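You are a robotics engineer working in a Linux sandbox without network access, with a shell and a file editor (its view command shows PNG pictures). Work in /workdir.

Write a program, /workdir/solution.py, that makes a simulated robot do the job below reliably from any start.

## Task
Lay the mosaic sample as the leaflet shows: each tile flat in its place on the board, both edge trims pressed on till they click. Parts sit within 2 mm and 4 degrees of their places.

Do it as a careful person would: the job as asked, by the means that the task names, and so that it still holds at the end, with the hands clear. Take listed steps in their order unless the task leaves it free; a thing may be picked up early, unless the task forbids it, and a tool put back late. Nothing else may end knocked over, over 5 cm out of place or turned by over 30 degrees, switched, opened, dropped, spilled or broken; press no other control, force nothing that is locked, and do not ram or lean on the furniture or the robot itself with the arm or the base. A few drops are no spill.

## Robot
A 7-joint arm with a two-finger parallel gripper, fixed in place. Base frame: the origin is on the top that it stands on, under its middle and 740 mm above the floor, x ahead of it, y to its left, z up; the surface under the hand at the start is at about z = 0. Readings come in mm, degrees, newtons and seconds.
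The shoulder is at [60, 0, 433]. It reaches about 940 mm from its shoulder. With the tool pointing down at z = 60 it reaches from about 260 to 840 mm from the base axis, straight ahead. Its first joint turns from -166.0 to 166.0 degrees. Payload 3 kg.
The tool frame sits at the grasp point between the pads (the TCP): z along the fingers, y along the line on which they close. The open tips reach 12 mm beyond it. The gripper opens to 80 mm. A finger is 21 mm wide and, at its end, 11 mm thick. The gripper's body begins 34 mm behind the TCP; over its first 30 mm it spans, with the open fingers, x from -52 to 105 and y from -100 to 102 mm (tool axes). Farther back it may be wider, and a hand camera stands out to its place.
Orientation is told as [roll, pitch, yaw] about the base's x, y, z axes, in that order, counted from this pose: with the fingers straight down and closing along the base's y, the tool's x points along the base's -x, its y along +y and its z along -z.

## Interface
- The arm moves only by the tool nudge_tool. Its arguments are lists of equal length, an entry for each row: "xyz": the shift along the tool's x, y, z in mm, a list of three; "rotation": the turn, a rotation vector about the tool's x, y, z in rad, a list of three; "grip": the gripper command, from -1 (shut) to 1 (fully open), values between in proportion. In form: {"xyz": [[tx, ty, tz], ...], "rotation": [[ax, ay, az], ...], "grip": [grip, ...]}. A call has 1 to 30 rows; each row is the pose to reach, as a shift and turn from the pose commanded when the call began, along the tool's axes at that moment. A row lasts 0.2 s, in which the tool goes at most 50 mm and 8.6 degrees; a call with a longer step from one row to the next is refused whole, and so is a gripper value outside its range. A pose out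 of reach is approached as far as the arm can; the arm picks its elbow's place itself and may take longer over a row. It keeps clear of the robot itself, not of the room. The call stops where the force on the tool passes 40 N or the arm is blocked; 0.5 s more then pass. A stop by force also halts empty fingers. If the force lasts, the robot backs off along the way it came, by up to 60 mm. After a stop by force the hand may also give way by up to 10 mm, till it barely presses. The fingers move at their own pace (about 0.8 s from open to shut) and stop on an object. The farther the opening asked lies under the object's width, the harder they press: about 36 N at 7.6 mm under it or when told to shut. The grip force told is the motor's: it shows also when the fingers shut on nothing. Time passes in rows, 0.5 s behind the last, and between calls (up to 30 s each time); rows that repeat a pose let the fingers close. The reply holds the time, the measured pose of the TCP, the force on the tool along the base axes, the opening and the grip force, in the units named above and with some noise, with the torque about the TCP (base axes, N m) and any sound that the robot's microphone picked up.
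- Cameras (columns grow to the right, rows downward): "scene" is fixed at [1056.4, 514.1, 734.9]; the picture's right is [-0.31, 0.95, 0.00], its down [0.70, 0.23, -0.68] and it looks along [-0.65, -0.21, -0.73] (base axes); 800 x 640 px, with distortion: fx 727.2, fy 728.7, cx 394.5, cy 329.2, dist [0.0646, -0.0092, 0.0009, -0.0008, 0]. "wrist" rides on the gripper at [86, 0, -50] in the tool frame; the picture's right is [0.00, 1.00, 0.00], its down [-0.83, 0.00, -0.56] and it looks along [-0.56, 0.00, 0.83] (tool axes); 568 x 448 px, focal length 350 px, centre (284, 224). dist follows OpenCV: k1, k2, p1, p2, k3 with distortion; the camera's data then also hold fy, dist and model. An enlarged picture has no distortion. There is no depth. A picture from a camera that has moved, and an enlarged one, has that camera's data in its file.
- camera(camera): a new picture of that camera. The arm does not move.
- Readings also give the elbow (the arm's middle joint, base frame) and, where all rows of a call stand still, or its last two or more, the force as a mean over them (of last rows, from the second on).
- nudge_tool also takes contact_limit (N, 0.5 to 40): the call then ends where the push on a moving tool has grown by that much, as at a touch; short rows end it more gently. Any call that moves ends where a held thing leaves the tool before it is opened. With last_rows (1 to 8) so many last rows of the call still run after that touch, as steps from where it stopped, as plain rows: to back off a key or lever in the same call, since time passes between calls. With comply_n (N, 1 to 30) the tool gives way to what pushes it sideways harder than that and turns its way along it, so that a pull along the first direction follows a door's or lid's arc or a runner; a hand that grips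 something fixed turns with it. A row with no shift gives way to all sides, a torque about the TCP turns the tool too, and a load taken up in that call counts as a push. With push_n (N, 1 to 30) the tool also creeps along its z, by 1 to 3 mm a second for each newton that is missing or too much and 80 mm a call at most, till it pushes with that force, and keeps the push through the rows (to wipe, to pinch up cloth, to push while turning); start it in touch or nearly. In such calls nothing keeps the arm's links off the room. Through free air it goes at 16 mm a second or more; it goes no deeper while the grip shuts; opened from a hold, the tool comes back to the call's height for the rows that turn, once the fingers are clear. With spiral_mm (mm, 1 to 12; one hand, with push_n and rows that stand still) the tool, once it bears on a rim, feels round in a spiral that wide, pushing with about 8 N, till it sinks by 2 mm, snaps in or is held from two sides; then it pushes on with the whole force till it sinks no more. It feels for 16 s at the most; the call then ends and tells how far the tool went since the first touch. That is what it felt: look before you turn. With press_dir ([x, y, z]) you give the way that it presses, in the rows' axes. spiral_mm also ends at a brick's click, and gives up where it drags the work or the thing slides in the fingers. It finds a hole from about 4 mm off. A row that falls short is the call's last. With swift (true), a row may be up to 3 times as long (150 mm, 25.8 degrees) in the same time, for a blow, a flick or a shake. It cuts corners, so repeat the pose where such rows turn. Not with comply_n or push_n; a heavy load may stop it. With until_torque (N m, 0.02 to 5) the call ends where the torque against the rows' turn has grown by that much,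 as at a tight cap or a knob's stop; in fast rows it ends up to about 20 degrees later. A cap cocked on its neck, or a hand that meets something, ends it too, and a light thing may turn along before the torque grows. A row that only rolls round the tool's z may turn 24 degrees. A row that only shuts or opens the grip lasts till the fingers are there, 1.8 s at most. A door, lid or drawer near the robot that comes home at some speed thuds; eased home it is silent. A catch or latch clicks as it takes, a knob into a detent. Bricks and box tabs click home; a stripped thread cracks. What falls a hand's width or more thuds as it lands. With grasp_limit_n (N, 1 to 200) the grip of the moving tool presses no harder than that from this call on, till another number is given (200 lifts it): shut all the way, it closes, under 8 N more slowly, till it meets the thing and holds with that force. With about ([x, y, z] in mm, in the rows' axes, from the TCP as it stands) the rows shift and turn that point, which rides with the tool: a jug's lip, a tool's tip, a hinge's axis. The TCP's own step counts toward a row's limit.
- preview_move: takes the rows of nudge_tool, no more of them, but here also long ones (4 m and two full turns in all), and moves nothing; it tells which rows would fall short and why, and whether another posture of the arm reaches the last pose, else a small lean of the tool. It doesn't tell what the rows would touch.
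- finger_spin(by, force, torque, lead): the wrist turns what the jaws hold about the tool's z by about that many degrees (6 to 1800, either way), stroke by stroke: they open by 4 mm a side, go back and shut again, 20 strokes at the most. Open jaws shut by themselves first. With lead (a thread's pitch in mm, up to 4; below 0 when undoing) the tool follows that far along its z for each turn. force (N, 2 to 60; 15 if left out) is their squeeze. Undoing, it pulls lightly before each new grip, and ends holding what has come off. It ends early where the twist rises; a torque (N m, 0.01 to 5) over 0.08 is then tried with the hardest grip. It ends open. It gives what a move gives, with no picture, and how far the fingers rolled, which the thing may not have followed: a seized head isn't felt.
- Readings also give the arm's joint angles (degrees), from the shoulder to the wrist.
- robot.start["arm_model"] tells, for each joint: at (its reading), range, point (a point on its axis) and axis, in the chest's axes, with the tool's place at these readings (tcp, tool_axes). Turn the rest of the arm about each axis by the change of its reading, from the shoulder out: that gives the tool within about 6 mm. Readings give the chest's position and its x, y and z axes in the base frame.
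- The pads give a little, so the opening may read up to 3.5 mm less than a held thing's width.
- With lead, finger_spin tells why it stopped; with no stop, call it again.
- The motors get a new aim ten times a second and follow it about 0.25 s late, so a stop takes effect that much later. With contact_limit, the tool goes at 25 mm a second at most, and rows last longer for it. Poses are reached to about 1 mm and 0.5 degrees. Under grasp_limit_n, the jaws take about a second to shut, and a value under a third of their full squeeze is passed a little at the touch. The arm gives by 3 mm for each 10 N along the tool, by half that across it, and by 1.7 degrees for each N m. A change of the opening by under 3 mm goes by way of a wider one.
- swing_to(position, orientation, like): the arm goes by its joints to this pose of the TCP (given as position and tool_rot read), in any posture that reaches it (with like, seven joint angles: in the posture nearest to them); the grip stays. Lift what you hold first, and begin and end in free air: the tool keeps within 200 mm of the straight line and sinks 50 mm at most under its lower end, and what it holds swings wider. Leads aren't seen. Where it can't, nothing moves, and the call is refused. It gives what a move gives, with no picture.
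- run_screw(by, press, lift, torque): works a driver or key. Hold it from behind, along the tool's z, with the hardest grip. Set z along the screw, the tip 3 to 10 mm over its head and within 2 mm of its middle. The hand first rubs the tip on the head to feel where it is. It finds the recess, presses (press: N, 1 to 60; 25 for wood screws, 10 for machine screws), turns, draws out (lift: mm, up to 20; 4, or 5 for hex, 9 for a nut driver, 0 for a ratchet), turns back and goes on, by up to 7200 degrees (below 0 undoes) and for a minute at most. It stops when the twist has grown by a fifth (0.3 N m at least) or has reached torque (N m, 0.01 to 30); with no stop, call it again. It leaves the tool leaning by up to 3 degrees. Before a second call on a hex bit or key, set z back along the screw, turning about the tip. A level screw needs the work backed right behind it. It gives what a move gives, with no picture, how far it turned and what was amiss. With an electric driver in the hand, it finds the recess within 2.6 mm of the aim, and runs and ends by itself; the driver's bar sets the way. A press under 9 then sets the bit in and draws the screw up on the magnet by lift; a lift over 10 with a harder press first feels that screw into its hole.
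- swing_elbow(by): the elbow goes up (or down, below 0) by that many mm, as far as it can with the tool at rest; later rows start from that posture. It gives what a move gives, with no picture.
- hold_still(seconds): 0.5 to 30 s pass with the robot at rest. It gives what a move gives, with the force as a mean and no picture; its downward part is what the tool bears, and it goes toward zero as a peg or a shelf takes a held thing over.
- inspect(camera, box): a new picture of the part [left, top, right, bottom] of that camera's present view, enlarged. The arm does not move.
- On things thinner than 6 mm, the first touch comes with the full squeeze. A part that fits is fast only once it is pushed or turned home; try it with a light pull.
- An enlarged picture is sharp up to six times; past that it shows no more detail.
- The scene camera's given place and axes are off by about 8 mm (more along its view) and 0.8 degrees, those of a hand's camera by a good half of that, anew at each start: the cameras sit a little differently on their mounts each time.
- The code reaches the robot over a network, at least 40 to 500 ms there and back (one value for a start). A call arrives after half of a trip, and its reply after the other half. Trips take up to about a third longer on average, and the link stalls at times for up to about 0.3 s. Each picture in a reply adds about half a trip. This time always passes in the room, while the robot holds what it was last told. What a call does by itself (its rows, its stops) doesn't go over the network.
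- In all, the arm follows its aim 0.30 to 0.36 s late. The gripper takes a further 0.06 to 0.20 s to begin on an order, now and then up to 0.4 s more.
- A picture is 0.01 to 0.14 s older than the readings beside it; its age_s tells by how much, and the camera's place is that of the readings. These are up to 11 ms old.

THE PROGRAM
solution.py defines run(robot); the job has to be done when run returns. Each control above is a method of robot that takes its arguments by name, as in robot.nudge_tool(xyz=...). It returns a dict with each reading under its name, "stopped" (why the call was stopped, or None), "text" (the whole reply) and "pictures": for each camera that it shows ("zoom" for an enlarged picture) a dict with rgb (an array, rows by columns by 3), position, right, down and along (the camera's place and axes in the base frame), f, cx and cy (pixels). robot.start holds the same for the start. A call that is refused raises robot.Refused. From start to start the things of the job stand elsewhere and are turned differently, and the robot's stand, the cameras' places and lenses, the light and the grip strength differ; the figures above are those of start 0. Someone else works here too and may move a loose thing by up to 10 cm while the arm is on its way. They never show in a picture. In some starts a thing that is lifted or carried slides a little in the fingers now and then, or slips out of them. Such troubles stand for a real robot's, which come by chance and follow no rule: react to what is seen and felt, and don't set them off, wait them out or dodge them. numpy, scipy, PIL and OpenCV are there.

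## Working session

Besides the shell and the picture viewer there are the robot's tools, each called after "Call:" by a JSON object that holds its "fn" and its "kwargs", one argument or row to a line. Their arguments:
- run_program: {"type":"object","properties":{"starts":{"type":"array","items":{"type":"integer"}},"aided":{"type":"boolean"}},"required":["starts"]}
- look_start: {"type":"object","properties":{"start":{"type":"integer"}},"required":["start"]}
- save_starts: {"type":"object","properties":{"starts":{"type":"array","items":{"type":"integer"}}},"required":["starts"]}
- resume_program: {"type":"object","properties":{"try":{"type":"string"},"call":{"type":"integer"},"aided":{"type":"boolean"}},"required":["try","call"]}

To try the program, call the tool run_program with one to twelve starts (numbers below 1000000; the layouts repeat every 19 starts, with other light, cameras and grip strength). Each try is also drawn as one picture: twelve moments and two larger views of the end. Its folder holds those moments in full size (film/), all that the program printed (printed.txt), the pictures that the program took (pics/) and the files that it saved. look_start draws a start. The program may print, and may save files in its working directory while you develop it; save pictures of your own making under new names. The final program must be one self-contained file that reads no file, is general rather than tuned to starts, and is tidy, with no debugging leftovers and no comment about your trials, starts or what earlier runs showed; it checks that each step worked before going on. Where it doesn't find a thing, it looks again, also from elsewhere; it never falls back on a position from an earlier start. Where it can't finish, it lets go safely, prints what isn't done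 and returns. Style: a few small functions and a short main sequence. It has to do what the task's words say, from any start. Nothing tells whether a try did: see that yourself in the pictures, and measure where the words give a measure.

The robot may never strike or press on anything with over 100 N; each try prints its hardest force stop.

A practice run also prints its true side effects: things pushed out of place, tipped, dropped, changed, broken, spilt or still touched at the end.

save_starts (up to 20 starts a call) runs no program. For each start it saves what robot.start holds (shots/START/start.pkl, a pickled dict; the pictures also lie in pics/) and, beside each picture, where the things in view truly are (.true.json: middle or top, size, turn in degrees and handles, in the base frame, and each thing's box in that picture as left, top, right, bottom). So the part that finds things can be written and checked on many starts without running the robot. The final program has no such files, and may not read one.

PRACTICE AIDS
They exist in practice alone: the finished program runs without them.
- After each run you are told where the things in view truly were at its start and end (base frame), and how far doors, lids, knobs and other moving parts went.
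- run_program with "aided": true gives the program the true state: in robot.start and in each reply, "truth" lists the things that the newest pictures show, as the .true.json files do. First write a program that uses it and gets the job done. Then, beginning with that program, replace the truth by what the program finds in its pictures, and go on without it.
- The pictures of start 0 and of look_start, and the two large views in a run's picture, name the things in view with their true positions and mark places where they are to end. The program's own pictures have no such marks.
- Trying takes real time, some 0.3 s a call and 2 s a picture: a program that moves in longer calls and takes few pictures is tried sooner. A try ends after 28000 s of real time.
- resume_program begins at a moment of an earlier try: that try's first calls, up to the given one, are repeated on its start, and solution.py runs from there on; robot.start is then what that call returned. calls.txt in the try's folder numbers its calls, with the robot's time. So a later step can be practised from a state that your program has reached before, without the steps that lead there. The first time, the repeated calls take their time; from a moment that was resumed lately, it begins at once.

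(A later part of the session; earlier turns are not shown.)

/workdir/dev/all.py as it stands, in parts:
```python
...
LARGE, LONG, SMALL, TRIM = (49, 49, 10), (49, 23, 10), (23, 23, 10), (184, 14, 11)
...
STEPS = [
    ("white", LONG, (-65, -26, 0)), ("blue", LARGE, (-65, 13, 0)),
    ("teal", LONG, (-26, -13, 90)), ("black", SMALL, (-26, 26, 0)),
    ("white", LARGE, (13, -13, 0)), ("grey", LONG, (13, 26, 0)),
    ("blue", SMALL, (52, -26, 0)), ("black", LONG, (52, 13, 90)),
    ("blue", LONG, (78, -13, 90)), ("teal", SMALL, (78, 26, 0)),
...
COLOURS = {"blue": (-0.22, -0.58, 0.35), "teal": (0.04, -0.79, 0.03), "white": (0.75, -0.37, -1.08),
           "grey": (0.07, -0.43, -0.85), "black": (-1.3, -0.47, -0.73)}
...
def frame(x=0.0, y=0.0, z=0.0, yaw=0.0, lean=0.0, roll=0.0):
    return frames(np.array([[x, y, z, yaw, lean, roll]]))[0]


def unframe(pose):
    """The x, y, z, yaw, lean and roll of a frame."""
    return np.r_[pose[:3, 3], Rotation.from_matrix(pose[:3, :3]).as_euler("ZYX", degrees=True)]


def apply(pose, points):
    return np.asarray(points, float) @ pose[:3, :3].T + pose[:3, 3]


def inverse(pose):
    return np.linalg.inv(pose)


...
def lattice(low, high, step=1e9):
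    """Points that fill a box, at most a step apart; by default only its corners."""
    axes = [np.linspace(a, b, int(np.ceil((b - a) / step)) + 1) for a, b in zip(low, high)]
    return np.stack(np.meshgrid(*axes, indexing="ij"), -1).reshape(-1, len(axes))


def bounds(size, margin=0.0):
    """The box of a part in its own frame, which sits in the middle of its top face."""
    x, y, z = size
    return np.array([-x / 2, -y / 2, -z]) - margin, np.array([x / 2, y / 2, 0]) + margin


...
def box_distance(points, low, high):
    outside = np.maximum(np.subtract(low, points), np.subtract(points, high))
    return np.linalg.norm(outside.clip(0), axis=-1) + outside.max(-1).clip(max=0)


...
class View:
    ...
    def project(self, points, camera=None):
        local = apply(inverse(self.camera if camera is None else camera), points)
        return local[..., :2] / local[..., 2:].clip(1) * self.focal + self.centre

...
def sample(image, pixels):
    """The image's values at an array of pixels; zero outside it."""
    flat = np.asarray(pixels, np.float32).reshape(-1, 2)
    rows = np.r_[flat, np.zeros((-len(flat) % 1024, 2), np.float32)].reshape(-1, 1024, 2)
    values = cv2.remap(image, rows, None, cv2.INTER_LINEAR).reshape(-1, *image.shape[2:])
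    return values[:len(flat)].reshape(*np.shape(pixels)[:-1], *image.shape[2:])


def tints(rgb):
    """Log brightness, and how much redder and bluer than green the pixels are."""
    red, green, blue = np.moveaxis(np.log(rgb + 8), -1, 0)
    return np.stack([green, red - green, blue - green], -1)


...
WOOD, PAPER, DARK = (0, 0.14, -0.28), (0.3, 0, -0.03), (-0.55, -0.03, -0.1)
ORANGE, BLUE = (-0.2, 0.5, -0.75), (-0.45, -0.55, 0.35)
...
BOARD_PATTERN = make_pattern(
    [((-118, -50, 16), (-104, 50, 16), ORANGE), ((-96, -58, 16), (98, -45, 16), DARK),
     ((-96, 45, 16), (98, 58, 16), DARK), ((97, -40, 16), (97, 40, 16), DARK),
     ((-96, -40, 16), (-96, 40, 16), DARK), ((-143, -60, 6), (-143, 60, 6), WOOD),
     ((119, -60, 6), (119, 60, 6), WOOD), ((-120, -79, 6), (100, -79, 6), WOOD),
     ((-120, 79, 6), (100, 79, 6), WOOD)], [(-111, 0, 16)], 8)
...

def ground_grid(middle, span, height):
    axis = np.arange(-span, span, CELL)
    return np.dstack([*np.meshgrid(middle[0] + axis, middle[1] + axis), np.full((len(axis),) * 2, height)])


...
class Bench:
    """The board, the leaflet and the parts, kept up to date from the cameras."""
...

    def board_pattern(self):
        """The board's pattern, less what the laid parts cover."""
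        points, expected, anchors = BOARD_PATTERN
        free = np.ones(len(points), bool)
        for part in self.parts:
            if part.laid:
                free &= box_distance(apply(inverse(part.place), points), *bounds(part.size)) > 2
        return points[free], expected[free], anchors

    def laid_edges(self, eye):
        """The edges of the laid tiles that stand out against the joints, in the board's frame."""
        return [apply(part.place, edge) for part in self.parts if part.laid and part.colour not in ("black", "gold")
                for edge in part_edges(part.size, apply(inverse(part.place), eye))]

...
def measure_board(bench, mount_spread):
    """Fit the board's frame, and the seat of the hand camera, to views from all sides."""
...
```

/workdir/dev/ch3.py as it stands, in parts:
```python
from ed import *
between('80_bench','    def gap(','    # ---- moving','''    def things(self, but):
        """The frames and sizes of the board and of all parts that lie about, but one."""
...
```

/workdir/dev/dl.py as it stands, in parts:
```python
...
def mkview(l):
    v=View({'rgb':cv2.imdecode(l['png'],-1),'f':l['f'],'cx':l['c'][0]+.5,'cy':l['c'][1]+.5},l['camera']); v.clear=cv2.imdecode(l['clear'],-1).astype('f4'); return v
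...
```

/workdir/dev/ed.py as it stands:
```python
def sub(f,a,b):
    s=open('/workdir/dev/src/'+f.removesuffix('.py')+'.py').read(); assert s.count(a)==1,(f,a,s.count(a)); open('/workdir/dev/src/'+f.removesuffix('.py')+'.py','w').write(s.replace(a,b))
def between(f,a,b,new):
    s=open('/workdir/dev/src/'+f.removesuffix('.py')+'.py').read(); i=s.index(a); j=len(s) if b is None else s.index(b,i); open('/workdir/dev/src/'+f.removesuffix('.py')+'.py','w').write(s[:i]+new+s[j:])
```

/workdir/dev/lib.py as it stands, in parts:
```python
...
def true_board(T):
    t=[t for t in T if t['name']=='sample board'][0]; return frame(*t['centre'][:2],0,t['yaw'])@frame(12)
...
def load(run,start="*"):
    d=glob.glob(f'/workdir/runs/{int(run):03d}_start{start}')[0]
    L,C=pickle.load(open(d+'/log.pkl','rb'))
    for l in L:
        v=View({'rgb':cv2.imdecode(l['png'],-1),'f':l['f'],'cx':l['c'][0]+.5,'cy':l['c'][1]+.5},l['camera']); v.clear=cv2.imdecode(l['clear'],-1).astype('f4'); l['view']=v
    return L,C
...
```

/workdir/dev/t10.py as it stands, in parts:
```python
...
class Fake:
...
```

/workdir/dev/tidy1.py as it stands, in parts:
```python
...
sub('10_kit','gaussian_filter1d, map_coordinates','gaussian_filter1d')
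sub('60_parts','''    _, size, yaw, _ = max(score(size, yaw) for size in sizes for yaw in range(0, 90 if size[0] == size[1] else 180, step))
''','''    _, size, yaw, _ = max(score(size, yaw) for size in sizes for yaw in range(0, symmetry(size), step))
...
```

```bash
cd /workdir/dev; cat src/90_job.py
```

```text
# ---------------------------------------------------------------- picking up and putting down

SQUEEZE = 15         # newtons
RELEASE = 38.8       # the hand's height with the fingertips just above laid tiles
SKIM = 2.5           # the fingertips keep this far above the table
RAKE_SLOPE = 7       # a trim that serves as a rake slopes, so that only its far end is low


@dataclass
class Grasp:
    spot: np.ndarray
    opening: float
    width: float = None          # what the fingers should close to; unknown for a rough pinch


def low_spot(point, yaw, lean):
    """The spot over a point in which the lowest corner of the fingertips is as high as that point."""
    corner = apply(frame(lean=lean), (10.5 * np.sign(lean), 0, -TIP))
    return make_spot(at_height(point, point[2] - corner[2]), yaw, lean)


def fits(bench, part, spot, opening, margin=0.0):
    """Whether the hand has room at a low spot, touching nothing but the given part."""
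    further = spot + np.r_[margin * frame(yaw=azimuth(spot))[:3, 0], 0, 0]
    hand, tips = (apply(frame(*spot), points) for points in (HAND, fingers(opening)))
    return (hand[:, 2].min() > 4.5 and in_reach(spot) and in_reach(further) and bench.room(hand) > 6 + margin
            and min(bench.room(tips), bench.gap(tips, part)) > 0.7 + margin / 3 and bench.gap(hand, part) > 5)


def grasps(bench, part, pose, margin=0.0, hold=None):
    """The square grips on a part that lies flat at a pose, best first. A trim is held so that one end shows."""
    aside, depth, lean = hold or ((-14, 5.0, 0) if part.size == TRIM else (0, 6.5, 0))
    found = []
    for quarter, spare in itertools.product((0, 2) if part.size == TRIM else range(4), (14, 8)):
        turned, width = pose @ frame(yaw=90 * quarter) @ frame(aside, 0, -depth), part.size[1 - quarter % 2]
        spot = low_spot(turned[:3, 3], unframe(turned)[3], lean)
        if fits(bench, part, spot, width + spare, margin):
            gap = bench.gap(apply(frame(*spot), fingers(width + spare)), part)
            cost = abs(spot[3] - bench.arm.spot[3]) / 180 + (width > part.size[1]) + 30 / bench.hand_room(spot)
            found.append((cost + (14 - spare) / 3 + 10 / (gap + 3), Grasp(spot, width + spare, width)))
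    return [grasp for _, grasp in sorted(found, key=lambda option: option[0])]


def cross_sections(part):
    """Lines across a part that the fingers cannot slide off, as (awkwardness, middle, yaw, width)."""
    face = lattice((-part.size[0] / 2, -part.size[1] / 2, 0), (part.size[0] / 2, part.size[1] / 2, 0), 1)
    for turn in np.add.outer(range(0, 360, 90), range(-20, 21, 5)).ravel():
        x, y, _ = apply(frame(yaw=-turn), face).T
        reach = x.max() - 5
        for aside in np.linspace(-reach, reach, 2 * int(min(reach / 3, 8)) + 1):
            core, pad, near = (y[abs(x - aside) < half] for half in (4, 9, 14))
            slope = max(pad.max() - core.max(), core.min() - pad.min()) / 5
            if slope < 0.45 and np.ptp(near) < (30 if part.size == TRIM else 72):
                section = part.pose @ frame(yaw=turn) @ frame(aside, (near.max() + near.min()) / 2)
                top = section[2, 3] - abs(section[2, 1]) * np.ptp(near) / 2
                yield (abs(wrap(turn, 90)) / 12 + 3 * abs(aside) / reach,
                       at_height(section[:3, 3], top), unframe(section)[3], np.ptp(near))


def pinches(bench, part):
    """Rough grips, good enough to move a part: off its middle, askew or leaning. The plainest come first."""
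    options = itertools.product((0, 12, -12, 20, -20, -25, 28, 34), cross_sections(part))
    depths = (7.5,) if part.lies_flat(part.pose) else (7.5, 6, 4.5, 3)
    for lean, (_, top, yaw, width) in sorted(options, key=lambda option: abs(option[0]) / 10 + option[1][0]):
        for depth, spare in itertools.product(depths, (14, 8)):
            spot = low_spot(at_height(top, max(top[2] - depth, SKIM)), yaw, lean)
            if fits(bench, part, spot, width + spare):
                yield Grasp(spot, width + spare)
                break


def is_handy(bench, part, pose):
    """Whether a part at that pose would lie well on the table, where it is easy to grip."""
    return (bench.over_table(part.body(pose)) and radius(pose[:3, 3]) > NEAR + 15
            and bench.room(part.body(pose)) > 20 and bool(grasps(bench, part, pose, 15)))


def pushes(bench, part):
    """Paths along which the shut fingers shove a part over the table, to where it can be gripped."""
    for distance, quarter in itertools.product((30, 45, 60, 80, 110), range(4)):
        facing = part.pose @ frame(yaw=90 * quarter)
        way = np.linspace(0, distance, 12)[:, None] * facing[:3, 0]
        swept = np.concatenate([part.body() + shift for shift in way[1:]])
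        if (grasps(bench, part, frame(*way[-1]) @ part.pose, 5) and bench.over_table(swept)
                and bench.gap(swept, part) > 3 and bench.room(swept) > 8):
            behind = at_height(apply(facing, (-part.size[quarter % 2] / 2 - 15, 0, 0)), SKIM)
            for lean, turn in itertools.product((0, 10, -10, 20, -20), (0, 180, 14, -14, 166, 194)):
                path = [low_spot(behind + shift, unframe(facing)[3] + turn, leaning)
                        for shift, leaning in zip(way, np.linspace(lean, 0, len(way)))]
                if all(fits(bench, part, spot, 0) for spot in path):
                    yield path


def shove(bench, part):
    """Push a part that cannot be gripped out of its corner. False if there is no way to."""
    arm = bench.arm
    arm.opening = 0
    for path in itertools.islice(pushes(bench, part), 10):
        if bench.go(at_height(path[0], path[0][2] + 20), *path):
            arm.grip(0)
            if not arm.lower(path[0][2], 4):
                arm.follow(path, contact_limit=8)
                part.pose = frame(*(arm.spot - path[0])[:2]) @ part.pose
            arm.rise(CARRY)
            return True
    return False


def measure_hold(bench):
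    """See how far along the fingers the gripped part sits. False if it does not sit squarely."""
    part = bench.held
    view = bench.look(box=None if part.size == TRIM else [142, 224, 426, 448])
    view.clear[2:-2, 2:-2] = 1
    view.camera = bench.mount @ bench.camera_error["wrist"]
    spread = np.r_[abs(bench.in_hand[0, :3]) * 9, 0, 0, 0]
    pose, score = search_pose([(view, edge_field(view, 2.0))], part.size, bench.in_hand, spread, 120)
    shift = pose[0, 3] - bench.in_hand[0, 3]
    bench.in_hand[0, 3] += shift if part.size == TRIM or abs(shift) > 1.5 else shift / 2
    measure_hold.dbg = shift, score
    return score > 0.3


def pick(bench, part, grasp):
    """Grip the part below the hand and lift it. True if it sits squarely in the fingers."""
    arm, rough, square = bench.arm, grasp.width is None, False
    arm.grip(grasp.opening)
    if not arm.lower(grasp.spot[2], 4) or not part.lies_flat(part.pose):
        if not rough:
            arm.settle(grasp.spot, (0.6, 0.8, 0.4))
        arm.grip(0, grasp_limit_n=SQUEEZE * (2 if rough and part.size == TRIM else 1))
        if arm.width > 11:
            bench.held, bench.in_hand = part, inverse(arm.hand) @ part.pose
        if arm.width > 11 and not rough and abs(arm.width + 0.8 - grasp.width) < 2:
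            x, _, z, yaw, _, _ = unframe(bench.in_hand)
            bench.in_hand = frame(x, 0, z, 90 * round(yaw / 90))
            square = measure_hold(bench)
    if bench.held is None:
        arm.grip(grasp.opening)
        part.misses += 1
        part.dropped = not part.lies_flat(part.pose) or part.misses % 3 == 0
        if part.misses % 3 == 0:
            bench.forget(part)
    arm.rise(max(CARRY, grasp.spot[2] + 35))
    return still_held(bench) and square


def still_held(bench):
    """False if the hand is empty. A part that has slipped out is expected somewhere below it."""
    if bench.held is not None and bench.arm.reply["stopped"]:
        bench.arm.grip(0)
    if bench.held is not None and bench.arm.width < 8:
        x, y, _, yaw, _, _ = unframe(bench.arm.hand @ bench.in_hand)
        bench.held.pose, bench.held.dropped = frame(x, y, bench.held.size[2], yaw), True
        bench.held = None
    return bench.held is not None


def let_go(bench, pose, spare):
    bench.arm.grip(bench.arm.width + spare)
    bench.held.pose, bench.held = pose, None


def free_patches(bench):
    """Spots and poses for laying the held part on the table, near by and well within reach."""
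    part, start, taken = bench.held, bench.arm.spot, []
    roll, points = roll_of(start), start[:3] + lattice((-400, -400, 0), (400, 400, 0), 20)
    options = itertools.product(points, (0, 40 * np.sign(45 - roll)), (25, 12))

    def cost(option):
        point, turn, clearance = option
        stretch = max(abs(radius(point) - 520) - 180, 0)
        return np.linalg.norm(point - start[:3]) + 2 * stretch + abs(turn) / 2 - 8 * clearance

    for point, turn, clearance in sorted(options, key=cost):
        spot = low_spot(at_height(point, SKIM), azimuth(point) + roll + turn, start[4])
        x, y, _, yaw, _, _ = unframe(frame(*spot) @ bench.in_hand)
        pose = frame(x, y, part.size[2], yaw)
        if (np.linalg.norm(point - start[:3]) > 30 and all(np.linalg.norm(point - old) > 50 for old in taken)
                and bench.gap(part.body(pose), part) > clearance and is_handy(bench, part, pose)
                and fits(bench, part, spot, bench.arm.width + 20)):
            taken.append(point)
            yield spot, pose


def set_down(bench):
    """Lay the held part on a free patch of the table."""
    arm = bench.arm
    for spot, pose in itertools.islice(free_patches(bench), 12):
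        arrived = bench.go(at_height(spot, CARRY), spot)
        if arrived:
            arm.lower(spot[2], 4)
        if still_held(bench) and arrived:
            let_go(bench, pose, 14)
        if bench.held is None:
            arm.rise(CARRY)
            return
    raise Trouble(f"there is no room to put the {bench.held} down")


def approach(bench, options):
    """Bring the hand over the first of some grips that the arm can reach, and return that."""
    for grasp in options:
        bench.arm.opening = min(grasp.opening, 80)
        if bench.go(at_height(grasp.spot, grasp.spot[2] + 24), grasp.spot):
            return grasp
    return None


def locate(bench, part):
    """Make sure of how a part lies, from close by. False if it has to be looked for again."""
    for _ in range(2):
        if part.dropped or not survey(bench, [part]):
            find_dropped(bench, part)
    if part.pose is None:
        raise Trouble(f"the {part} is nowhere to be seen")
    return not part.lies_flat(part.pose) or sight(bench, part)


def hardship(pose):
    """How far a part lies too close to the stand's plate, or too far out, to be gripped with ease."""
    low, high = STAND[0]
    return max(90 - box_distance(pose[:2, 3], low[:2], high[:2]), radius(pose[:2, 3]) - 770, 0)


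def strokes(bench, part):
    """Paths along which the far end of the held trim sweeps a part towards easy reach, with its pose after that."""
    ends = (bench.in_hand @ frame(yaw=yaw) @ frame(TRIM[0] / 2, 0, -TRIM[2]) for yaw in (0, 180))
    tip, options = max(ends, key=lambda end: end[0, 3]), []
    for yaw, side, length, turn in itertools.product(range(0, 360, 5), (1, -1), (50, 90, 130), (0, 20, 40)):
        facing, step = frame(*part.pose[:2, 3], 0, yaw), frame(0, side * length / 8, 0, side * turn / 8)
        sweep = np.array([facing @ np.linalg.matrix_power(step, count) for count in range(9)])
        poses = sweep[:-1] @ inverse(facing) @ part.pose
        if hardship(poses[-1]) < hardship(part.pose) - 10:
            beside = -side * (apply(inverse(facing), part.body())[:, 1].max() + 14)
            hands = sweep @ frame(18, beside, SKIM, 0, RAKE_SLOPE) @ inverse(tip)
            risky = not bench.over_table((hands @ bench.in_hand)[:, :3, 3])
            options.append((hardship(poses[-1]) + length / 10 + 20 * risky, hands, poses))
    for _, hands, poses in sorted(options, key=lambda option: option[0]):
        path = [make_spot(hand[:3, 3], *unframe(hand)[3:5]) for hand in hands]
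        if np.ptp(path, axis=0)[3] < 90 and all(fits(bench, part, spot, bench.arm.width, 4) for spot in path):
            swept = np.concatenate([*map(bench.held.body, hands @ bench.in_hand), *map(part.body, poses[2:])])
            if (bench.gap(swept, part) > 3 and bench.room(swept) > 4
                    and bench.gap(part.body(poses[-1]), part) > 18 and bench.over_table(part.body(poses[-1], 5))):
                yield path, poses[-1]


def take_rake(bench, part):
    """Take a loose trim by its end, leaning back from it if the part lies far out. False if there is none."""
    leans = (-20, -12, 0) if radius(part.pose[:3, 3]) > 600 else (0,)
    for trim in bench.parts[::-1]:
        if trim.size == TRIM and trim is not part and not trim.laid and bench.held is None and locate(bench, trim):
            options = (grasp for lean in leans for grasp in grasps(bench, trim, trim.pose, 0, (-75, 7.5, lean)))
            grasp = approach(bench, options)
            if grasp is not None:
                pick(bench, trim, Grasp(grasp.spot, grasp.opening))
    return still_held(bench)


def rake(bench, part):
    """Sweep a part out from under the stand's plate, or in from beyond the fingers' reach."""
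    arm = bench.arm
    for path, pose in itertools.islice(strokes(bench, part), 10):
        way_in = [at_height(spot, CARRY) for spot in path[::-1]]
        entry = way_in[0] - np.r_[30 * frame(yaw=path[-1][3])[:3, 0], 0, RAKE_SLOPE]
        arrived = bench.go(entry, *way_in, *path)
        if not still_held(bench):
            return
        if arrived:
            if arm.move(way_in[0]) and arm.follow(way_in, contact_limit=8):
                arm.lower(path[0][2], 4)
                part.pose = pose if arm.follow(path, contact_limit=8) else part.pose
                arm.rise(CARRY)
            arm.move(entry, 15, contact_limit=8)
            return


def swap_trims(bench, part):
    """The trims are alike, so one that lies better may take the turn of the other. False if there is none."""
    for twin in bench.parts:
        if (twin.size == part.size == TRIM and twin is not part and not twin.laid and not twin.dropped
                and twin.pose is not None and twin.lies_flat(twin.pose) and grasps(bench, twin, twin.pose)):
            part.pose, twin.pose = twin.pose, part.pose
            return True
    return False


def free_up(bench, part):
    """No grip suits a part: push or rake it to a better place or, if it does not lie flat, look at it anew."""
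    if not part.lies_flat(part.pose):
        part.dropped = True
    elif not shove(bench, part) and hardship(part.pose) > 10 and take_rake(bench, part):
        rake(bench, part)


def fetch(bench, part):
    """One try at getting a part into the hand. True if it sits there squarely."""
    if not locate(bench, part):
        return False
    if np.linalg.norm((bench.board @ part.place - part.pose)[:3, 3]) < 3 and press_home(bench, part):
        return False
    flat = part.lies_flat(part.pose)
    grasp = approach(bench, grasps(bench, part, part.pose)[part.misses // 2:]) if flat else None
    if grasp is None and flat and part.size == TRIM and (swap_trims(bench, part) or shove(bench, part)):
        return False
    grasp = grasp or approach(bench, itertools.islice(pinches(bench, part), part.misses // 2, 40))
    if grasp is None:
        free_up(bench, part)
    return grasp is not None and pick(bench, part, grasp)


# ---------------------------------------------------------------- laying

def laying_spots(bench, part, in_hand):
    """The hand's spots that bring a part over its place, those that face the board's middle first."""
    options = []
    for turn in range(0, 360, symmetry(part.size)):
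        hand = bench.board @ part.place @ frame(yaw=turn) @ inverse(in_hand)
        spot = make_spot(at_height(hand[:3, 3], CARRY), unframe(hand)[3])
        if in_reach(spot) and bench.hand_room(at_height(spot, RELEASE)) > 7:
            options.append((abs(spot[3] - bench.arm.spot[3]) / 4 + apply(inverse(hand), bench.middle)[0], spot))
    return [spot for _, spot in sorted(options, key=lambda option: option[0])]


def board_in_place(bench):
    """Check the board from where the hand is; if it has moved, find it anew and return False."""
    view = bench.look()
    looks = [(bench.hide_laid(copy.deepcopy(view)), board_edges), (view, bench.laid_edges)]
    pose, errors, share = fit_level(looks, bench.board, (4, 2, 1.2), signed=True)
    moved = abs(unframe(inverse(bench.board) @ pose)[[0, 1, 3]])
    board_in_place.dbg = moved, errors, share
    if share > 0.6 and (moved < 1 + 2 * errors).all():
        return True
    if not measure_board(bench, 0.1):
        bench.board = None
        find_fixtures(bench)
        if not measure_board(bench, 0.1):
            raise Trouble("the board cannot be made out clearly")
    keep_record(bench)
    return False


def feel_height(arm, point, force):
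    """Press the shut fingertips down on a point; returns how far above it they meet something."""
    spot = np.r_[point[:2], point[2] + TIP, arm.spot[3:]]
    arm.move(at_height(spot, arm.spot[2]))
    arm.lower(spot[2] - 4 - 0.3 * force, force, 1.5)
    height = arm.hand[2, 3] - spot[2]
    arm.rise(spot[2] + max(height, 0) + 8)
    return height


def rub_in(arm, point):
    """Circle lightly on a tile that rides on a rib, so that it slides into its pocket."""
    spot = np.r_[point[:2], point[2] + TIP - 1.3, arm.spot[3:]]
    circles = [spot + np.r_[min(1 + turn / 360, 3) * frame(yaw=turn)[:3, 0], 0, 0] for turn in range(0, 1080, 30)]
    arm.follow(line(arm.spot, spot, 3) + circles + [spot])
    arm.rise(spot[2] + 8)


def press_home(bench, part):
    """Press on a part at its place, a trim till it clicks, and feel whether it lies at its proper height."""
    arm, pose = bench.arm, bench.board @ part.place
    arm.opening = 0
    arm.rise(CARRY - 6)
    if not go_to_one(bench, [make_spot(at_height(pose[:3, 3], CARRY - 6), yaw) for yaw in yaws_near(arm.spot[3], 90)]):
        return False
    arm.grip(0)
    if part.size == TRIM:
        heights = [feel_height(arm, apply(pose, (x, 0, 0)), 20) for x in (0, -STUD_X, STUD_X)]
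        part.laid = max(heights[1:]) < 0.9 and min(heights) > -1.5
    else:
        heights = [feel_height(arm, pose[:3, 3], 4)]
        while 0.8 <= heights[-1] < 6 and len(heights) < 3:
            rub_in(arm, pose[:3, 3] + (0, 0, heights[-1]))
            heights.append(feel_height(arm, pose[:3, 3], 4))
        part.laid = abs(heights[-1]) < 0.8
    press_home.dbg = heights
    part.pose, part.dropped = pose, not part.laid
    arm.rise(CARRY)
    return part.laid


def carry(bench, part):
    """Bring the held part over its place; returns the hand's spot there, or None."""
    for _ in range(3):
        for spot in laying_spots(bench, part, bench.in_hand):
            arrived = bench.go(spot, at_height(spot, RELEASE))
            if not still_held(bench):
                return None
            if arrived:
                if board_in_place(bench):
                    return spot
                break
        if not still_held(bench):
            return None
    return None


def thread_on(arm, spot):
    """Lower a trim till its holes take the studs, shifting it a little while it only stands on them."""
    for shift in ((0, 0), (1.5, 0), (-1.5, 0), (0, 1), (0, -1), (3, 0), (-3, 0), (0, 0)):
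        arm.settle(at_height(spot, RELEASE + 4) + np.r_[frame(*spot)[:3, :2] @ shift, 0, 0], (0.4, 0.35, 0.5))
        arm.lower(RELEASE - 2.5, 8, 1)
        thread_on.dbg = shift, arm.hand[2, 3]
        if arm.hand[2, 3] < RELEASE + 0.2 or arm.width < 8:
            break
    arm.rise(RELEASE)


def place(bench, part):
    """Lower the held part to its place, let it drop in and press it home."""
    arm, spot = bench.arm, carry(bench, part)
    if spot is None:
        return
    arm.settle(spot, (1.5, 1.5, 1.5), 0.25 if part.size == TRIM else 0.5)
    if arm.lower(RELEASE + (4 if part.size == TRIM else 1), 4) and arm.spot[2] > RELEASE + 5:
        arm.rise(CARRY)
        return
    if part.size == TRIM:
        thread_on(arm, spot)
    else:
        arm.settle(at_height(spot, max(RELEASE, arm.spot[2] - 1)), (0.35, 0.35, 0.4))
    let_go(bench, bench.board @ part.place, 7)
    arm.rise(CARRY - 6)
    press_home(bench, part)


def lay(bench, part):
    """Lay one part, starting over whenever a step has not worked."""
    for _ in range(14):
        if fetch(bench, part):
            place(bench, part)
        if still_held(bench):
            set_down(bench)
        if part.laid:
            keep_record(bench)
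            return
    raise Trouble(f"the {part} could not be laid")


def check_work(bench):
    """Feel over the finished mosaic once more; a part that does not lie home no longer counts as laid."""
    board_in_place(bench)
    for part in bench.parts:
        press_home(bench, part)


def stand_clear(bench):
    """Put down whatever is still in the hand, and take the hand up."""
    if still_held(bench):
        bench.arm.lower(SKIM + TIP, 4)
        let_go(bench, None, 14)
    bench.arm.rise(CARRY + 20)
    if bench.record is not None:
        bench.go(bench.record[0])


def run(robot):
    bench = Bench(robot)
    try:
        get_ready(bench)
        for _ in range(3):
            for part in bench.parts:
                if not part.laid:
                    lay(bench, part)
            check_work(bench)
            if all(part.laid for part in bench.parts):
                break
    except (Trouble, robot.Refused) as trouble:
        print("Stopped:", trouble)
    stand_clear(bench)
    left = [str(part) for part in bench.parts if not part.laid]
    print("Not laid: " + ", ".join(left) if left else "All tiles and both trims are laid.")
```

```bash
cd /workdir/dev; cp -r src src_v7; cat overlay.py; cat trace.lst; cat x_drop.py; cat d2.py; cat d4.py; cat dl.py; cat ed.py; cat build.py
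```

```text
# ======== development overlay
import pickle, time, traceback, sys, functools
np.set_printoptions(precision=2, suppress=True, linewidth=200)
LOG, STACK, G = [], [], {}
def _fmt(v):
    if isinstance(v, Part): return str(v)
    if isinstance(v, Bench) or isinstance(v, Arm) or isinstance(v, View): return ''
    if isinstance(v, Grasp): return f'G{v.spot.round(1)} o{v.opening}'
    if isinstance(v, np.ndarray): return str(unframe(v).round(1)) if v.shape == (4, 4) else str(v.round(2))
    if isinstance(v, (tuple, list)): return '(' + ' '.join(_fmt(a) for a in v) + ')'
    if isinstance(v, (float, np.floating)): return '%.2f' % v
    if callable(v): return ''
    return str(v)
def say(*a):
    G['out'].write('%4d %5.0f %s%s\n' % (G['n'], G['bench'].arm.reply['t'], ' ' * len(STACK), ' '.join(_fmt(x) for x in a))); G['out'].flush()
def _trace(f, show=True):
    @functools.wraps(f)
    def w(*a, **k):
        STACK.append(f.__name__); w.dbg = None; t = time.process_time()
        try: r = f(*a, **k)
        finally: STACK.pop()
        if show is True or (show and show(r)): say(f.__name__, *[x for x in a if not isinstance(x, list)][:2 if f.__name__ == 'go' else 9], '->', r, '' if w.dbg is None else w.dbg, '[%.1f]' % (time.process_time() - t) if time.process_time() - t > 4 else '')
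        return r
    return w
for _n in TRACE:
    if _n.lstrip('-') in globals(): globals()[_n.lstrip('-')] = _trace(globals()[_n.lstrip('-')], _n[0] != '-')
Bench.go = _trace(Bench.go, lambda r: not r)
Arm.settle = _trace(Arm.settle, lambda r: not r)
def _pack(items):
    for l in items:
        if 'view' not in l: continue
        v = l.pop('view'); l.update(png=cv2.imencode('.jpg', v.rgb.astype('u1'), [cv2.IMWRITE_JPEG_QUALITY, 98, cv2.IMWRITE_JPEG_SAMPLING_FACTOR, cv2.IMWRITE_JPEG_SAMPLING_FACTOR_444])[1], clear=cv2.imencode('.png', v.clear.astype('u1'))[1], f=v.focal, c=v.centre, camera=v.camera,
            sightings=[(s.size, s.pose, s.colour, s.score) for s in getattr(v, 'sightings', [])])
_look = Bench.look
def look(self, camera='wrist', box=None):
    _pack(LOG); v = _look(self, camera, box)
    LOG.append(dict(n=G['n'], tag='/'.join(STACK), cam=camera, view=v, hand=self.arm.hand, width=self.arm.width, truth=G.get('truth'), board=self.board, leaflet=self.leaflet, mount=self.mount, err=self.camera_error['wrist'],
        held=None if self.held is None else self.parts.index(self.held), in_hand=None if self.in_hand is None else self.in_hand.copy(), part=G.get('part'), parts=[(p.pose, p.laid) for p in self.parts]))
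    return v
Bench.look = look
_note = Bench.note_parts
def note(self, view, *a):
    r = _note(self, view, *a)
    if 'sight' not in STACK: say('noted', len(r), 'missing', [p for p in self.parts if not p.laid and p.pose is None])
    return r
Bench.note_parts = note
_lay = lay
def lay(bench, part):
    G['part'] = bench.parts.index(part); say('=====', G['part'], part, part.pose); n = G['n']
    try: _lay(bench, part)
    except Trouble as t:
        say('TROUBLE', t); print('TROUBLE', t)
        if bench.held is not None: raise
lay.__wrapped__ = _lay
_let_go = let_go
def let_go(bench, pose, spare):
    if HOLD_PICS and 'place' in STACK:
        STACK.append('held'); bench.look(box=None if bench.held.size == TRIM else [142, 224, 426, 448]); STACK.pop()
    _let_go(bench, pose, spare)
_init = Bench.__init__
def init(self, robot): _init(self, robot); G['bench'] = self
Bench.__init__ = init
class Spy:
    def __init__(s, r): s.r = r; s.start = r.start; s.Refused = r.Refused
    def __getattr__(s, name):
        def call(**k):
            try: r = getattr(s.r, name)(**k); G['n'] += 1
            except s.Refused as e: say('REFUSED', name, k.get('position'), np.round(G['bench'].arm.reply['joint angles']), str(e)[:40]); raise
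            if name == 'swing_to': G['calls'].append((G['n'], 'SWING', {a: r[a] for a in ('t', 'position', 'tool_rot', 'contact_force', 'moment', 'gripper_width', 'joint angles')}))
            if name == 'inspect': G['truth'] = r.get('truth')
            if name == 'preview_move' and r.get('would fall short'): say('preview', r['would fall short'][:110])
            if name == 'nudge_tool':
                if r.get('heard') and not 'press_home' in STACK: say('heard', r['heard'], '/'.join(STACK), r['position'])
                if r['stopped'] and not ('feel_height' in STACK and 'asked' in r['stopped']): say('STOP', '/'.join(STACK), r['stopped'].split(': ')[-1].split(';')[0][:40], r['position'], r['contact_force'], r['gripper_width'])
                G['calls'].append((G['n'], '/'.join(STACK), {a: r[a] for a in ('t', 'position', 'tool_rot', 'contact_force', 'moment', 'gripper_width', 'joint angles')}))
            return r
        return call
_run = run
def run(robot):
    G.update(n=0, out=open('trace.txt', 'w'), calls=[]); t = time.time()
    try: _run(Spy(robot))
    except Exception: print(traceback.format_exc()[-700:]); say(traceback.format_exc())
    _pack(LOG)
    pickle.dump((LOG, G['calls']), open('log.pkl', 'wb')); print('calls', G['n'], 'pics', len(LOG), 'real %.0f cpu %.0f mem %d' % (time.time() - t, time.process_time(), __import__('resource').getrusage(0).ru_maxrss / 1000))
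HOLD_PICS = True
find_fixtures measure_board measure_leaflet correct_scene_camera -survey sight shove rake take_rake pick measure_hold board_in_place -feel_height -place -carry press_home set_down find_dropped fit_freely change_on_board swap_trims free_up -keep_record thread_on -check_work

_carry0 = carry; _RNG = np.random.default_rng(); _DROPPED = []
def carry(bench, part):
    if _DROPPED.count(id(part)) or _RNG.random() > DROP_P: return _carry0(bench, part)
    _f = Arm.follow
    def follow(self, path, **k):
        d = [np.linalg.norm(s[:2] - bench.middle[:2]) for s in path]
        if d[-1] > 130 or len(path) < 3 or bench.held is None: return _f(self, path, **k)
        fine = [s for a, b in itertools.pairwise([self.spot] + list(path)) for s in np.linspace(a, b, 5)[1:]]
        ok = [i for i, s in enumerate(fine) if np.linalg.norm(s[:2] - bench.middle[:2]) < 190]
        i = ok[_RNG.integers(len(ok))]; Arm.follow = _f; _DROPPED.append(id(part))
        _f(self, list(path[:i // 4]) + [fine[i]] * 2); self.grip(self.width + 12); self.grip(0)
        say('FORCED DROP', part, unframe(inverse(bench.board) @ self.hand @ bench.in_hand)[:4]); return False
    Arm.follow = follow
    try: return _carry0(bench, part)
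    finally: Arm.follow = _f
DROP_P = 0.6
_fd = find_dropped
def find_dropped(bench, part):
    _fd(bench, part)
    T = [t for t in G.get('truth') or [] if t['name'].split()[0] == NAMES[part.size].split()[0]]
    if part.pose is not None and T:
        c = apply(part.pose, (0, 0, -part.size[2] / 2)); t = min(T, key=lambda t: np.linalg.norm(t['centre'] - c))
        find_dropped.dbg = 'err', c - t['centre'], 'true on board', apply(inverse(bench.board), t['centre'])
from dl import *
import sys
SKIP={28,35,36,38}
bad=0;n=0;t0=time.time();sc=[]
for i,c in enumerate(D):
    if i in SKIP or sys.argv[1:] and str(i) not in sys.argv[1:]: continue
    b,p=setup(c); rec=mkview(c['rec']); now=mkview(c['now'])
    b.record=(None,rec); b.go=lambda s:True; b.look=lambda:now
    rough=change_on_board(b,p)
    if rough is None: print(i,'no change',change_on_board.dbg); continue
    pose,s=fit_fallen(b,p,rough,[mkview(l) for l in c['fits']])
    A,B=p.body(pose),p.body(c['pose']); e=np.linalg.norm(A[:,None]-B[None],axis=2).min(1).max(); n+=1
    if e>3 or s<0.42: print(i,p,'rough off',apply(inverse(c['pose']),rough[:3,3])[:2].round(),'err %.1f score %.2f'%(e,s),'tilt',c['t']['tilt'],'z',c['t']['centre'][2]); bad+=e>3
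    else: sc.append(e)
print(n,'bad',bad,'median err %.1f'%np.median(sc),'%.1fs each'%((time.time()-t0)/n))
from dl import *
import sys
L,C=pickle.load(open('/workdir/runs/042_start110/log.pkl','rb'))
I=[]
for l in L:
    if l['n']>2084 and (l['camera'][2,3]>200):
        b=Bench(Fake(3)); b.board=true_board(l['truth']); 
        for p,(pose,laid) in zip(b.parts,l['parts']): p.pose,p.laid=pose,laid
        v=mkview(l); r=find_pattern(v,b.board_pattern()); print(l['n'],l['tag'][-14:],l['cam'],'%.2f'%(v.dbg or 9),None if r is None else unframe(inverse(b.board)@r)[[0,1,3]].round(1),end='; '); I.append(bgr(v))
cv2.imwrite('../v/a.png',grid(I[:4],4,(400,315)))
from t10 import *
D=[c for f in sorted(glob.glob('/tmp/drops*.pkl')) for c in pickle.load(open(f,'rb'))]
def mkview(l):
    v=View({'rgb':cv2.imdecode(l['png'],-1),'f':l['f'],'cx':l['c'][0]+.5,'cy':l['c'][1]+.5},l['camera']); v.clear=cv2.imdecode(l['clear'],-1).astype('f4'); return v
def setup(c):
    b=Bench(Fake(3)); l=c['now']; b.board,b.leaflet=l['board'],l['leaflet']
    for p,(pose,laid) in zip(b.parts,l['parts']): p.pose,p.laid=pose,laid
    return b,b.parts[c['k']]
def true_pose(c,looks):
    size=STEPS[c['k']][1]; t=c['t']; best=[]
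    for d in range(0,360,10) if t['tilt'] else [0]:
        R=np.eye(4); R[:3,:3]=Rotation.from_rotvec(np.radians(t['tilt'])*frame(yaw=d)[:3,0]).as_matrix()
        best.append(frame(*t['centre'])@R@frame(yaw=t['yaw'])@frame(z=size[2]/2))
    P=np.array(best); s=np.mean([outline_scores(v,f,size,P) for v,f in looks],0)
    return search_pose(looks,size,P[s.argmax()],(1.5,1.5,1.5,3,2,2),300)
def sub(f,a,b):
    s=open('/workdir/dev/src/'+f.removesuffix('.py')+'.py').read(); assert s.count(a)==1,(f,a,s.count(a)); open('/workdir/dev/src/'+f.removesuffix('.py')+'.py','w').write(s.replace(a,b))
def between(f,a,b,new):
    s=open('/workdir/dev/src/'+f.removesuffix('.py')+'.py').read(); i=s.index(a); j=len(s) if b is None else s.index(b,i); open('/workdir/dev/src/'+f.removesuffix('.py')+'.py','w').write(s[:i]+new+s[j:])
import glob,sys,re
src=''.join(open(f).read() for f in sorted(glob.glob('/workdir/dev/src/*.py')))
if 'final' in sys.argv:
    src=''.join(l for l in src.splitlines(True) if '.dbg' not in l and 'view.sightings' not in l)
else:
    extra=[a for a in sys.argv[1:] if a.endswith('.py')]
    src+=''.join(open(a).read() for a in extra)
    src+='\nTRACE='+repr(open('/workdir/dev/trace.lst').read().split())+open('/workdir/dev/overlay.py').read()
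compile(src,'solution.py','exec'); open('/workdir/solution.py','w').write(src); print(len(src.splitlines()),'lines')
```

```bash
cd /workdir/dev; cat > d5.py <<'E'
from dl import *
L,C=pickle.load(open('/workdir/runs/042_start110/log.pkl','rb'))
import collections
R=collections.defaultdict(list)
for run in ('042_start111','042_start112','042_start117','039_start108','039_start109','039_start106'):
    L,C=pickle.load(open(f'/workdir/runs/{run}/log.pkl','rb'))
    l=[l for l in L if 'keep_record' in l['tag']][-1]
    v=mkview(l); t=tints(cv2.GaussianBlur(v.rgb,(0,0),1.2)); B=l['board']
    wood=np.median(sample(t,v.project(apply(B,BOARD_PATTERN[0][(BOARD_PATTERN[1]==WOOD).all(1)]))),0)
    for nm,T in (('ORANGE',ORANGE),('DARK',DARK)):
        R[nm].append(np.median(sample(t,v.project(apply(B,BOARD_PATTERN[0][(BOARD_PATTERN[1]==T).all(1)]))),0)-wood+WOOD)
    for col,size,(x,y,yaw) in STEPS:
        lo,hi=bounds(size,-4); P=apply(B@frame(x,y,16+size[2],yaw),lattice((*lo[:2],0),(*hi[:2],0),8))
        R[col].append(np.median(sample(t,v.project(P)),0)-wood+WOOD)
for k,a in R.items(): print(k,np.median(a,0).round(2),np.std(a,0).round(2))
E
python3 d5.py
```

```text
ORANGE [-0.2   0.45 -0.58] [0.14 0.05 0.22]
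DARK [-0.32  0.12 -0.38] [0.08 0.02 0.07]
white [ 0.28 -0.   -0.06] [0.13 0.03 0.07]
blue [-0.33 -1.08  0.36] [0.1  0.18 0.09]
teal [ 0.05 -0.8  -0.06] [0.16 0.22 0.07]
black [-1.25 -0.16  0.04] [0.12 0.05 0.06]
grey [ 0.02 -0.05 -0.04] [0.13 0.03 0.06]
gold [-0.04  0.16 -0.55] [0.13 0.02 0.15]
```

```bash
cd /workdir/dev; cat > ch4.py <<'E'
from ed import *
between('80_bench','    def board_pattern(self):','    def laid_edges','''    def board_pattern(self):
        """The board's pattern, less what the laid parts cover and with the laid tiles' own tints."""
        points, expected, anchors = BOARD_PATTERN
        for part in self.parts:
            if part.laid:
                free = box_distance(apply(inverse(part.place), points), *bounds(part.size)) > 4
                points, expected = points[free], expected[free]
            if part.laid and part.size != TRIM:
                face = apply(part.place, lattice(*bounds((*part.size[:2], 0)), 14) * 0.6)
                points, expected = np.r_[points, face], np.r_[expected, [tint_of(part.colour)] * len(face)]
        return points, expected, anchors

''')
sub('60_parts','''def ground_grid(''','''def tint_of(colour):
    """The tints that a tile of the named colour shows."""
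    bright, red, contrast = COLOURS[colour]
    return np.array([bright, red, red + 1]) * np.exp(contrast) + WOOD


def ground_grid(''')
E
python3 ch4.py; python3 build.py >/dev/null; cat t10.py | head -30; python3 d4.py
```

```text
from lib import *
from t6 import true_parts
import time,sys
ORDER=[1,0,3,2,5,4,7,6,9,8,10,11]
class Fake:
    def __init__(s,k): s.start=pickle.load(open(f'/workdir/shots/{k}/start.pkl','rb'))
def fake_bench(s):
    b=Bench(Fake(s)); T=truth(s); b.board=true_board(T); b.leaflet=true_leaflet(T)
    if b.leaflet is None:
        v=start_view(s,'scene'); b.leaflet=b.board@inverse(find_pattern(v,BOARD_PATTERN))@find_pattern(v,LEAFLET_PATTERN)
    P=true_parts(T); assert len(P)==12,(s,len(P))
    for p,k in zip(b.parts,ORDER): assert P[k][0]==p.size; p.pose=P[k][1]
    tiles = [part.body(margin=10) for part in b.parts if part.size != TRIM]
    b.table = np.concatenate([*tiles, b.board_points(), b.leaflet_points(), [(0, 0, 0)]])
    return b
if __name__=='__main__':
  for s in map(int,sys.argv[1:]) if sys.argv[1:] else range(19):
    b=fake_bench(s)
    for i,p in enumerate(b.parts):
        g=grasps(b,p,p.pose)
        if not g:
            t=time.time(); sh=list(itertools.islice(shifts(b,p),16)); res='NONE'
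            for k,start in enumerate(itertools.islice(pressing_spots(b,p),30)):
                slide=next((path for path in (line(start,start+x,5) for x in sh) if all(fits(b,p,q) for q in path[::-3])),None)
                if slide is not None: res='k%d at %s rel %.0f lean %.0f shift %s'%(k,apply(inverse(p.pose),start[:3])[:2].round(),start[3]-azimuth(start),start[4],(slide[-1]-start)[:2].round()); break
            print(s,i,p,p.pose[:2,3].round(),'r%.0f'%radius(p.pose[:3,3]),'shifts',len(sh),res,'%.1fs'%(time.time()-t))
        p.laid=True; p.pose=b.board@p.place
2093 /measure_board wrist 0.10 [ 2.3 -2.  -1. ]; 2099 /measure_board wrist 0.13 [ 1.6  2.4 -0.7]; 2110 /measure_board wrist 0.10 [-1.7 -0.9 -0.9]; 2113 /measure_board wrist 0.09 [ 0.2 -2.7 -0.2]; 2118 /find_fixtures scene 0.05 [ 1.7  0.4 -0.8]; 2121 /measure_board wrist 0.09 [ 0.3 -2.4 -0.2]; 2130 /measure_board wrist 0.10 [-1.5 -0.9 -1. ]; 2135 /measure_board wrist 0.13 [ 1.7  2.1 -0.7]; 2146 /measure_board wrist 0.10 [ 2.4  0.6 -0.1]; 
```

```bash
cd /workdir/dev; cat > d6.py <<'E'
from dl import *
L,C=pickle.load(open('/workdir/runs/042_start110/log.pkl','rb'))
S=[l for l in L if l['n']>2084 and 'measure_board' in l['tag']]
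print([l['n'] for l in S])
for grp in (S[:8],S[8:16]):
    b=Bench(Fake(3)); l=grp[0]; T=true_board(l['truth']); b.board=T@frame(4,-5,0,2)
    for p,(pose,laid) in zip(b.parts,l['parts']): p.pose,p.laid=pose,laid
    it=iter(grp); b.go=lambda s:True; b.look=lambda:mkview(next(it)); b.hand_room=lambda s:100
    print(measure_board(b,0.1),measure_board.dbg,unframe(inverse(T)@b.board).round(2))
E
python3 d6.py; grep -n "board_in_place\|measure_board" ../runs/042_start11[0127]/trace.txt | grep -v "True" | cut -c1-220
```

```text
[2093, 2096, 2099, 2102, 2105, 2110, 2113, 2116, 2121, 2124, 2127, 2130, 2135, 2138, 2141, 2146]
True (array([-0.42,  0.89,  0.69, -0.46, -0.08,  0.26, -0.14,  0.13, -0.07]), np.float64(0.973109243697479), 8, 4) [ 0.51 -0.52  0.   -0.13  0.    0.  ]
True (array([-0.35, -0.37,  0.14, -0.2 , -0.3 ,  0.39,  0.  ,  0.04, -0.11]), np.float64(0.9641638225255973), 8, 4) [ 0.63 -0.5   0.   -0.3   0.    0.  ]
../runs/042_start110/trace.txt:558:2116  3399   measure_board  0.10 -> False  
../runs/042_start110/trace.txt:560:2146  3438   measure_board  0.10 -> False  
```

```bash
cd /workdir/dev; tail -32 ../runs/042_start115/trace.txt | cut -c1-230; tail -8 ../runs/042_start115/calls.txt | cut -c1-300; grep -h "press_home edge\|press_home  gold" ../runs/0[34]*/trace.txt | sed 's/.*-> //' | sort | uniq -c | sort -k3 | awk '{print}' | head -70
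```

```text
1583  2828   noted 1 missing (blue long tile gold edge trim)
1584  2828    REFUSED nudge_tool None [ -43.  -46.  -45.  162.  -42.   84. -119.] row 1 steps farther than a row can; noth
1584  2828 REFUSED nudge_tool None [ -43.  -46.  -45.  162.  -42.   84. -119.] row 1 steps farther than a row can; noth
1584  2828 Traceback (most recent call last):
  File "solution.py", line 1762, in run
    try: _run(Spy(robot))
         ~~~~^^^^^^^^^^^^
  File "solution.py", line 1652, in run
    stand_clear(bench)
    ~~~~~~~~~~~^^^^^^^
  File "solution.py", line 1634, in stand_clear
    bench.arm.rise(CARRY + 20)
    ~~~~~~~~~~~~~~^^^^^^^^^^^^
  File "solution.py", line 662, in rise
    return self.move(at_height(self.spot, max(z, self.spot[2])), 15)
           ~~~~~~~~~^^^^^^^^^^^^^^^^^^^^^^^^^^^^^^^^^^^^^^^^^^^^^^^^
  File "solution.py", line 659, in move
    return self.follow(line(self.spot, spot, step) + [spot], **options)
           ~~~~~~~~~~~^^^^^^^^^^^^^^^^^^^^^^^^^^^^^^^^^^^^^^^^^^^^^^^^^
  File "solution.py", line 629, in follow
    self.reply = self.robot.nudge_tool(**self.rows(piece), **options)
                 ~~~~~~~~~~~~~~~~~~~~~^^^^^^^^^^^^^^^^^^^^^^^^^^^^^^^
  File "solution.py", line 1748, in call
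    try: r = getattr(s.r, name)(**k); G['n'] += 1
             ~~~~~~~~~~~~~~~~~~^^^^^
    return self._answer()
           ~~~~~~~~~~~~^^
Refused: row 1 steps farther than a row can; nothing moved

1577 2816.5 s preview_move
1578 2821.9 s nudge_tool
1579 2825.0 s nudge_tool
1580 2826.3 s swing_elbow
1581 2828.4 s swing_to
1582 2828.7 s inspect
1583 2829.4 s inspect
1584 2830.3 s preview_move
      1 True ((-0.00 0.30 0.10) snap) 
      1 True ((0.00 0.20 0.30) ) 
      1 True ((0.10 0.10 0.10) ) 
      1 True ((0.10 0.20 0.20) snap) 
      1 True ((0.20 0.10 0.10) snap) 
      1 True ((0.20 0.10 0.20) ) 
      1 True ((0.20 0.10 0.30) ) 
      1 True ((0.20 0.20 0.10) ) 
      1 True ((0.20 0.20 0.30) snap) 
      1 True ((0.20 0.30 0.10) snap) 
      2 True ((0.20 0.30 0.20) snap) 
      1 True ((0.20 0.30 0.30) ) 
      1 True ((0.20 0.30 0.30) snap) 
      1 True ((0.20 0.30 0.40) snap) 
      1 True ((0.30 0.00 0.10) ) 
      1 True ((0.30 0.10 0.10) snap) 
      2 True ((0.30 0.10 0.20) ) 
      1 True ((0.30 0.10 0.30) snap) 
      1 True ((0.30 0.20 0.30) ) 
      1 True ((0.30 0.20 0.30) snap) 
      1 True ((0.30 0.20 0.40) ) 
      1 True ((0.30 0.30 0.00) ) 
      1 True ((0.30 0.30 0.00) snap) 
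      1 True ((0.30 0.30 0.20) ) 
      1 True ((0.30 0.30 0.20) snap) 
      1 True ((0.30 0.30 0.30) ) 
      2 True ((0.40 0.10 0.10) ) 
      1 True ((0.40 0.20 0.20) ) 
      1 True ((0.40 0.20 0.30) ) 
      1 True ((0.40 0.20 0.30) snap) 
      1 True ((0.40 0.30 0.10) ) 
      1 True ((0.40 0.40 0.20) ) 
      1 True ((0.50 0.20 0.20) snap) 
      1 True (-0.90 -1.20 -1.20) 
      1 False (-1.10 -4.70 -1.10) 
      1 True (-1.20 -1.10 -1.00) 
      1 False (-6.90 -1.10 -1.10) 
      2 True (0.00 0.30 0.20) 
      1 True (0.10 -0.10 0.20) 
      1 True (0.10 0.00 0.10) 
      1 True (0.10 0.10 0.10) 
      2 True (0.10 0.10 0.20) 
      2 True (0.10 0.10 0.30) 
      1 True (0.10 0.10 0.40) 
      1 True (0.10 0.20 -0.10) 
      2 True (0.10 0.20 0.10) 
      1 True (0.10 0.20 0.20) 
      2 True (0.10 0.20 0.30) 
      3 True (0.10 0.20 0.40) 
      1 True (0.10 0.30 0.10) 
      1 True (0.10 0.30 0.30) 
      3 True (0.10 0.40 0.10) 
      1 True (0.20 0.00 0.30) 
      1 True (0.20 0.10 0.00) 
      4 True (0.20 0.10 0.10) 
      3 True (0.20 0.10 0.20) 
      3 True (0.20 0.10 0.30) 
      4 True (0.20 0.20 0.10) 
      5 True (0.20 0.20 0.20) 
      5 True (0.20 0.20 0.30) 
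      2 True (0.20 0.20 0.40) 
      1 True (0.20 0.30 0.00) 
      2 True (0.20 0.30 0.10) 
      4 True (0.20 0.30 0.20) 
      3 True (0.20 0.30 0.30) 
      1 True (0.30 -0.00 0.30) 
      1 True (0.30 0.10 0.00) 
      2 True (0.30 0.10 0.10) 
      4 True (0.30 0.10 0.20) 
      3 True (0.30 0.10 0.30) 
```

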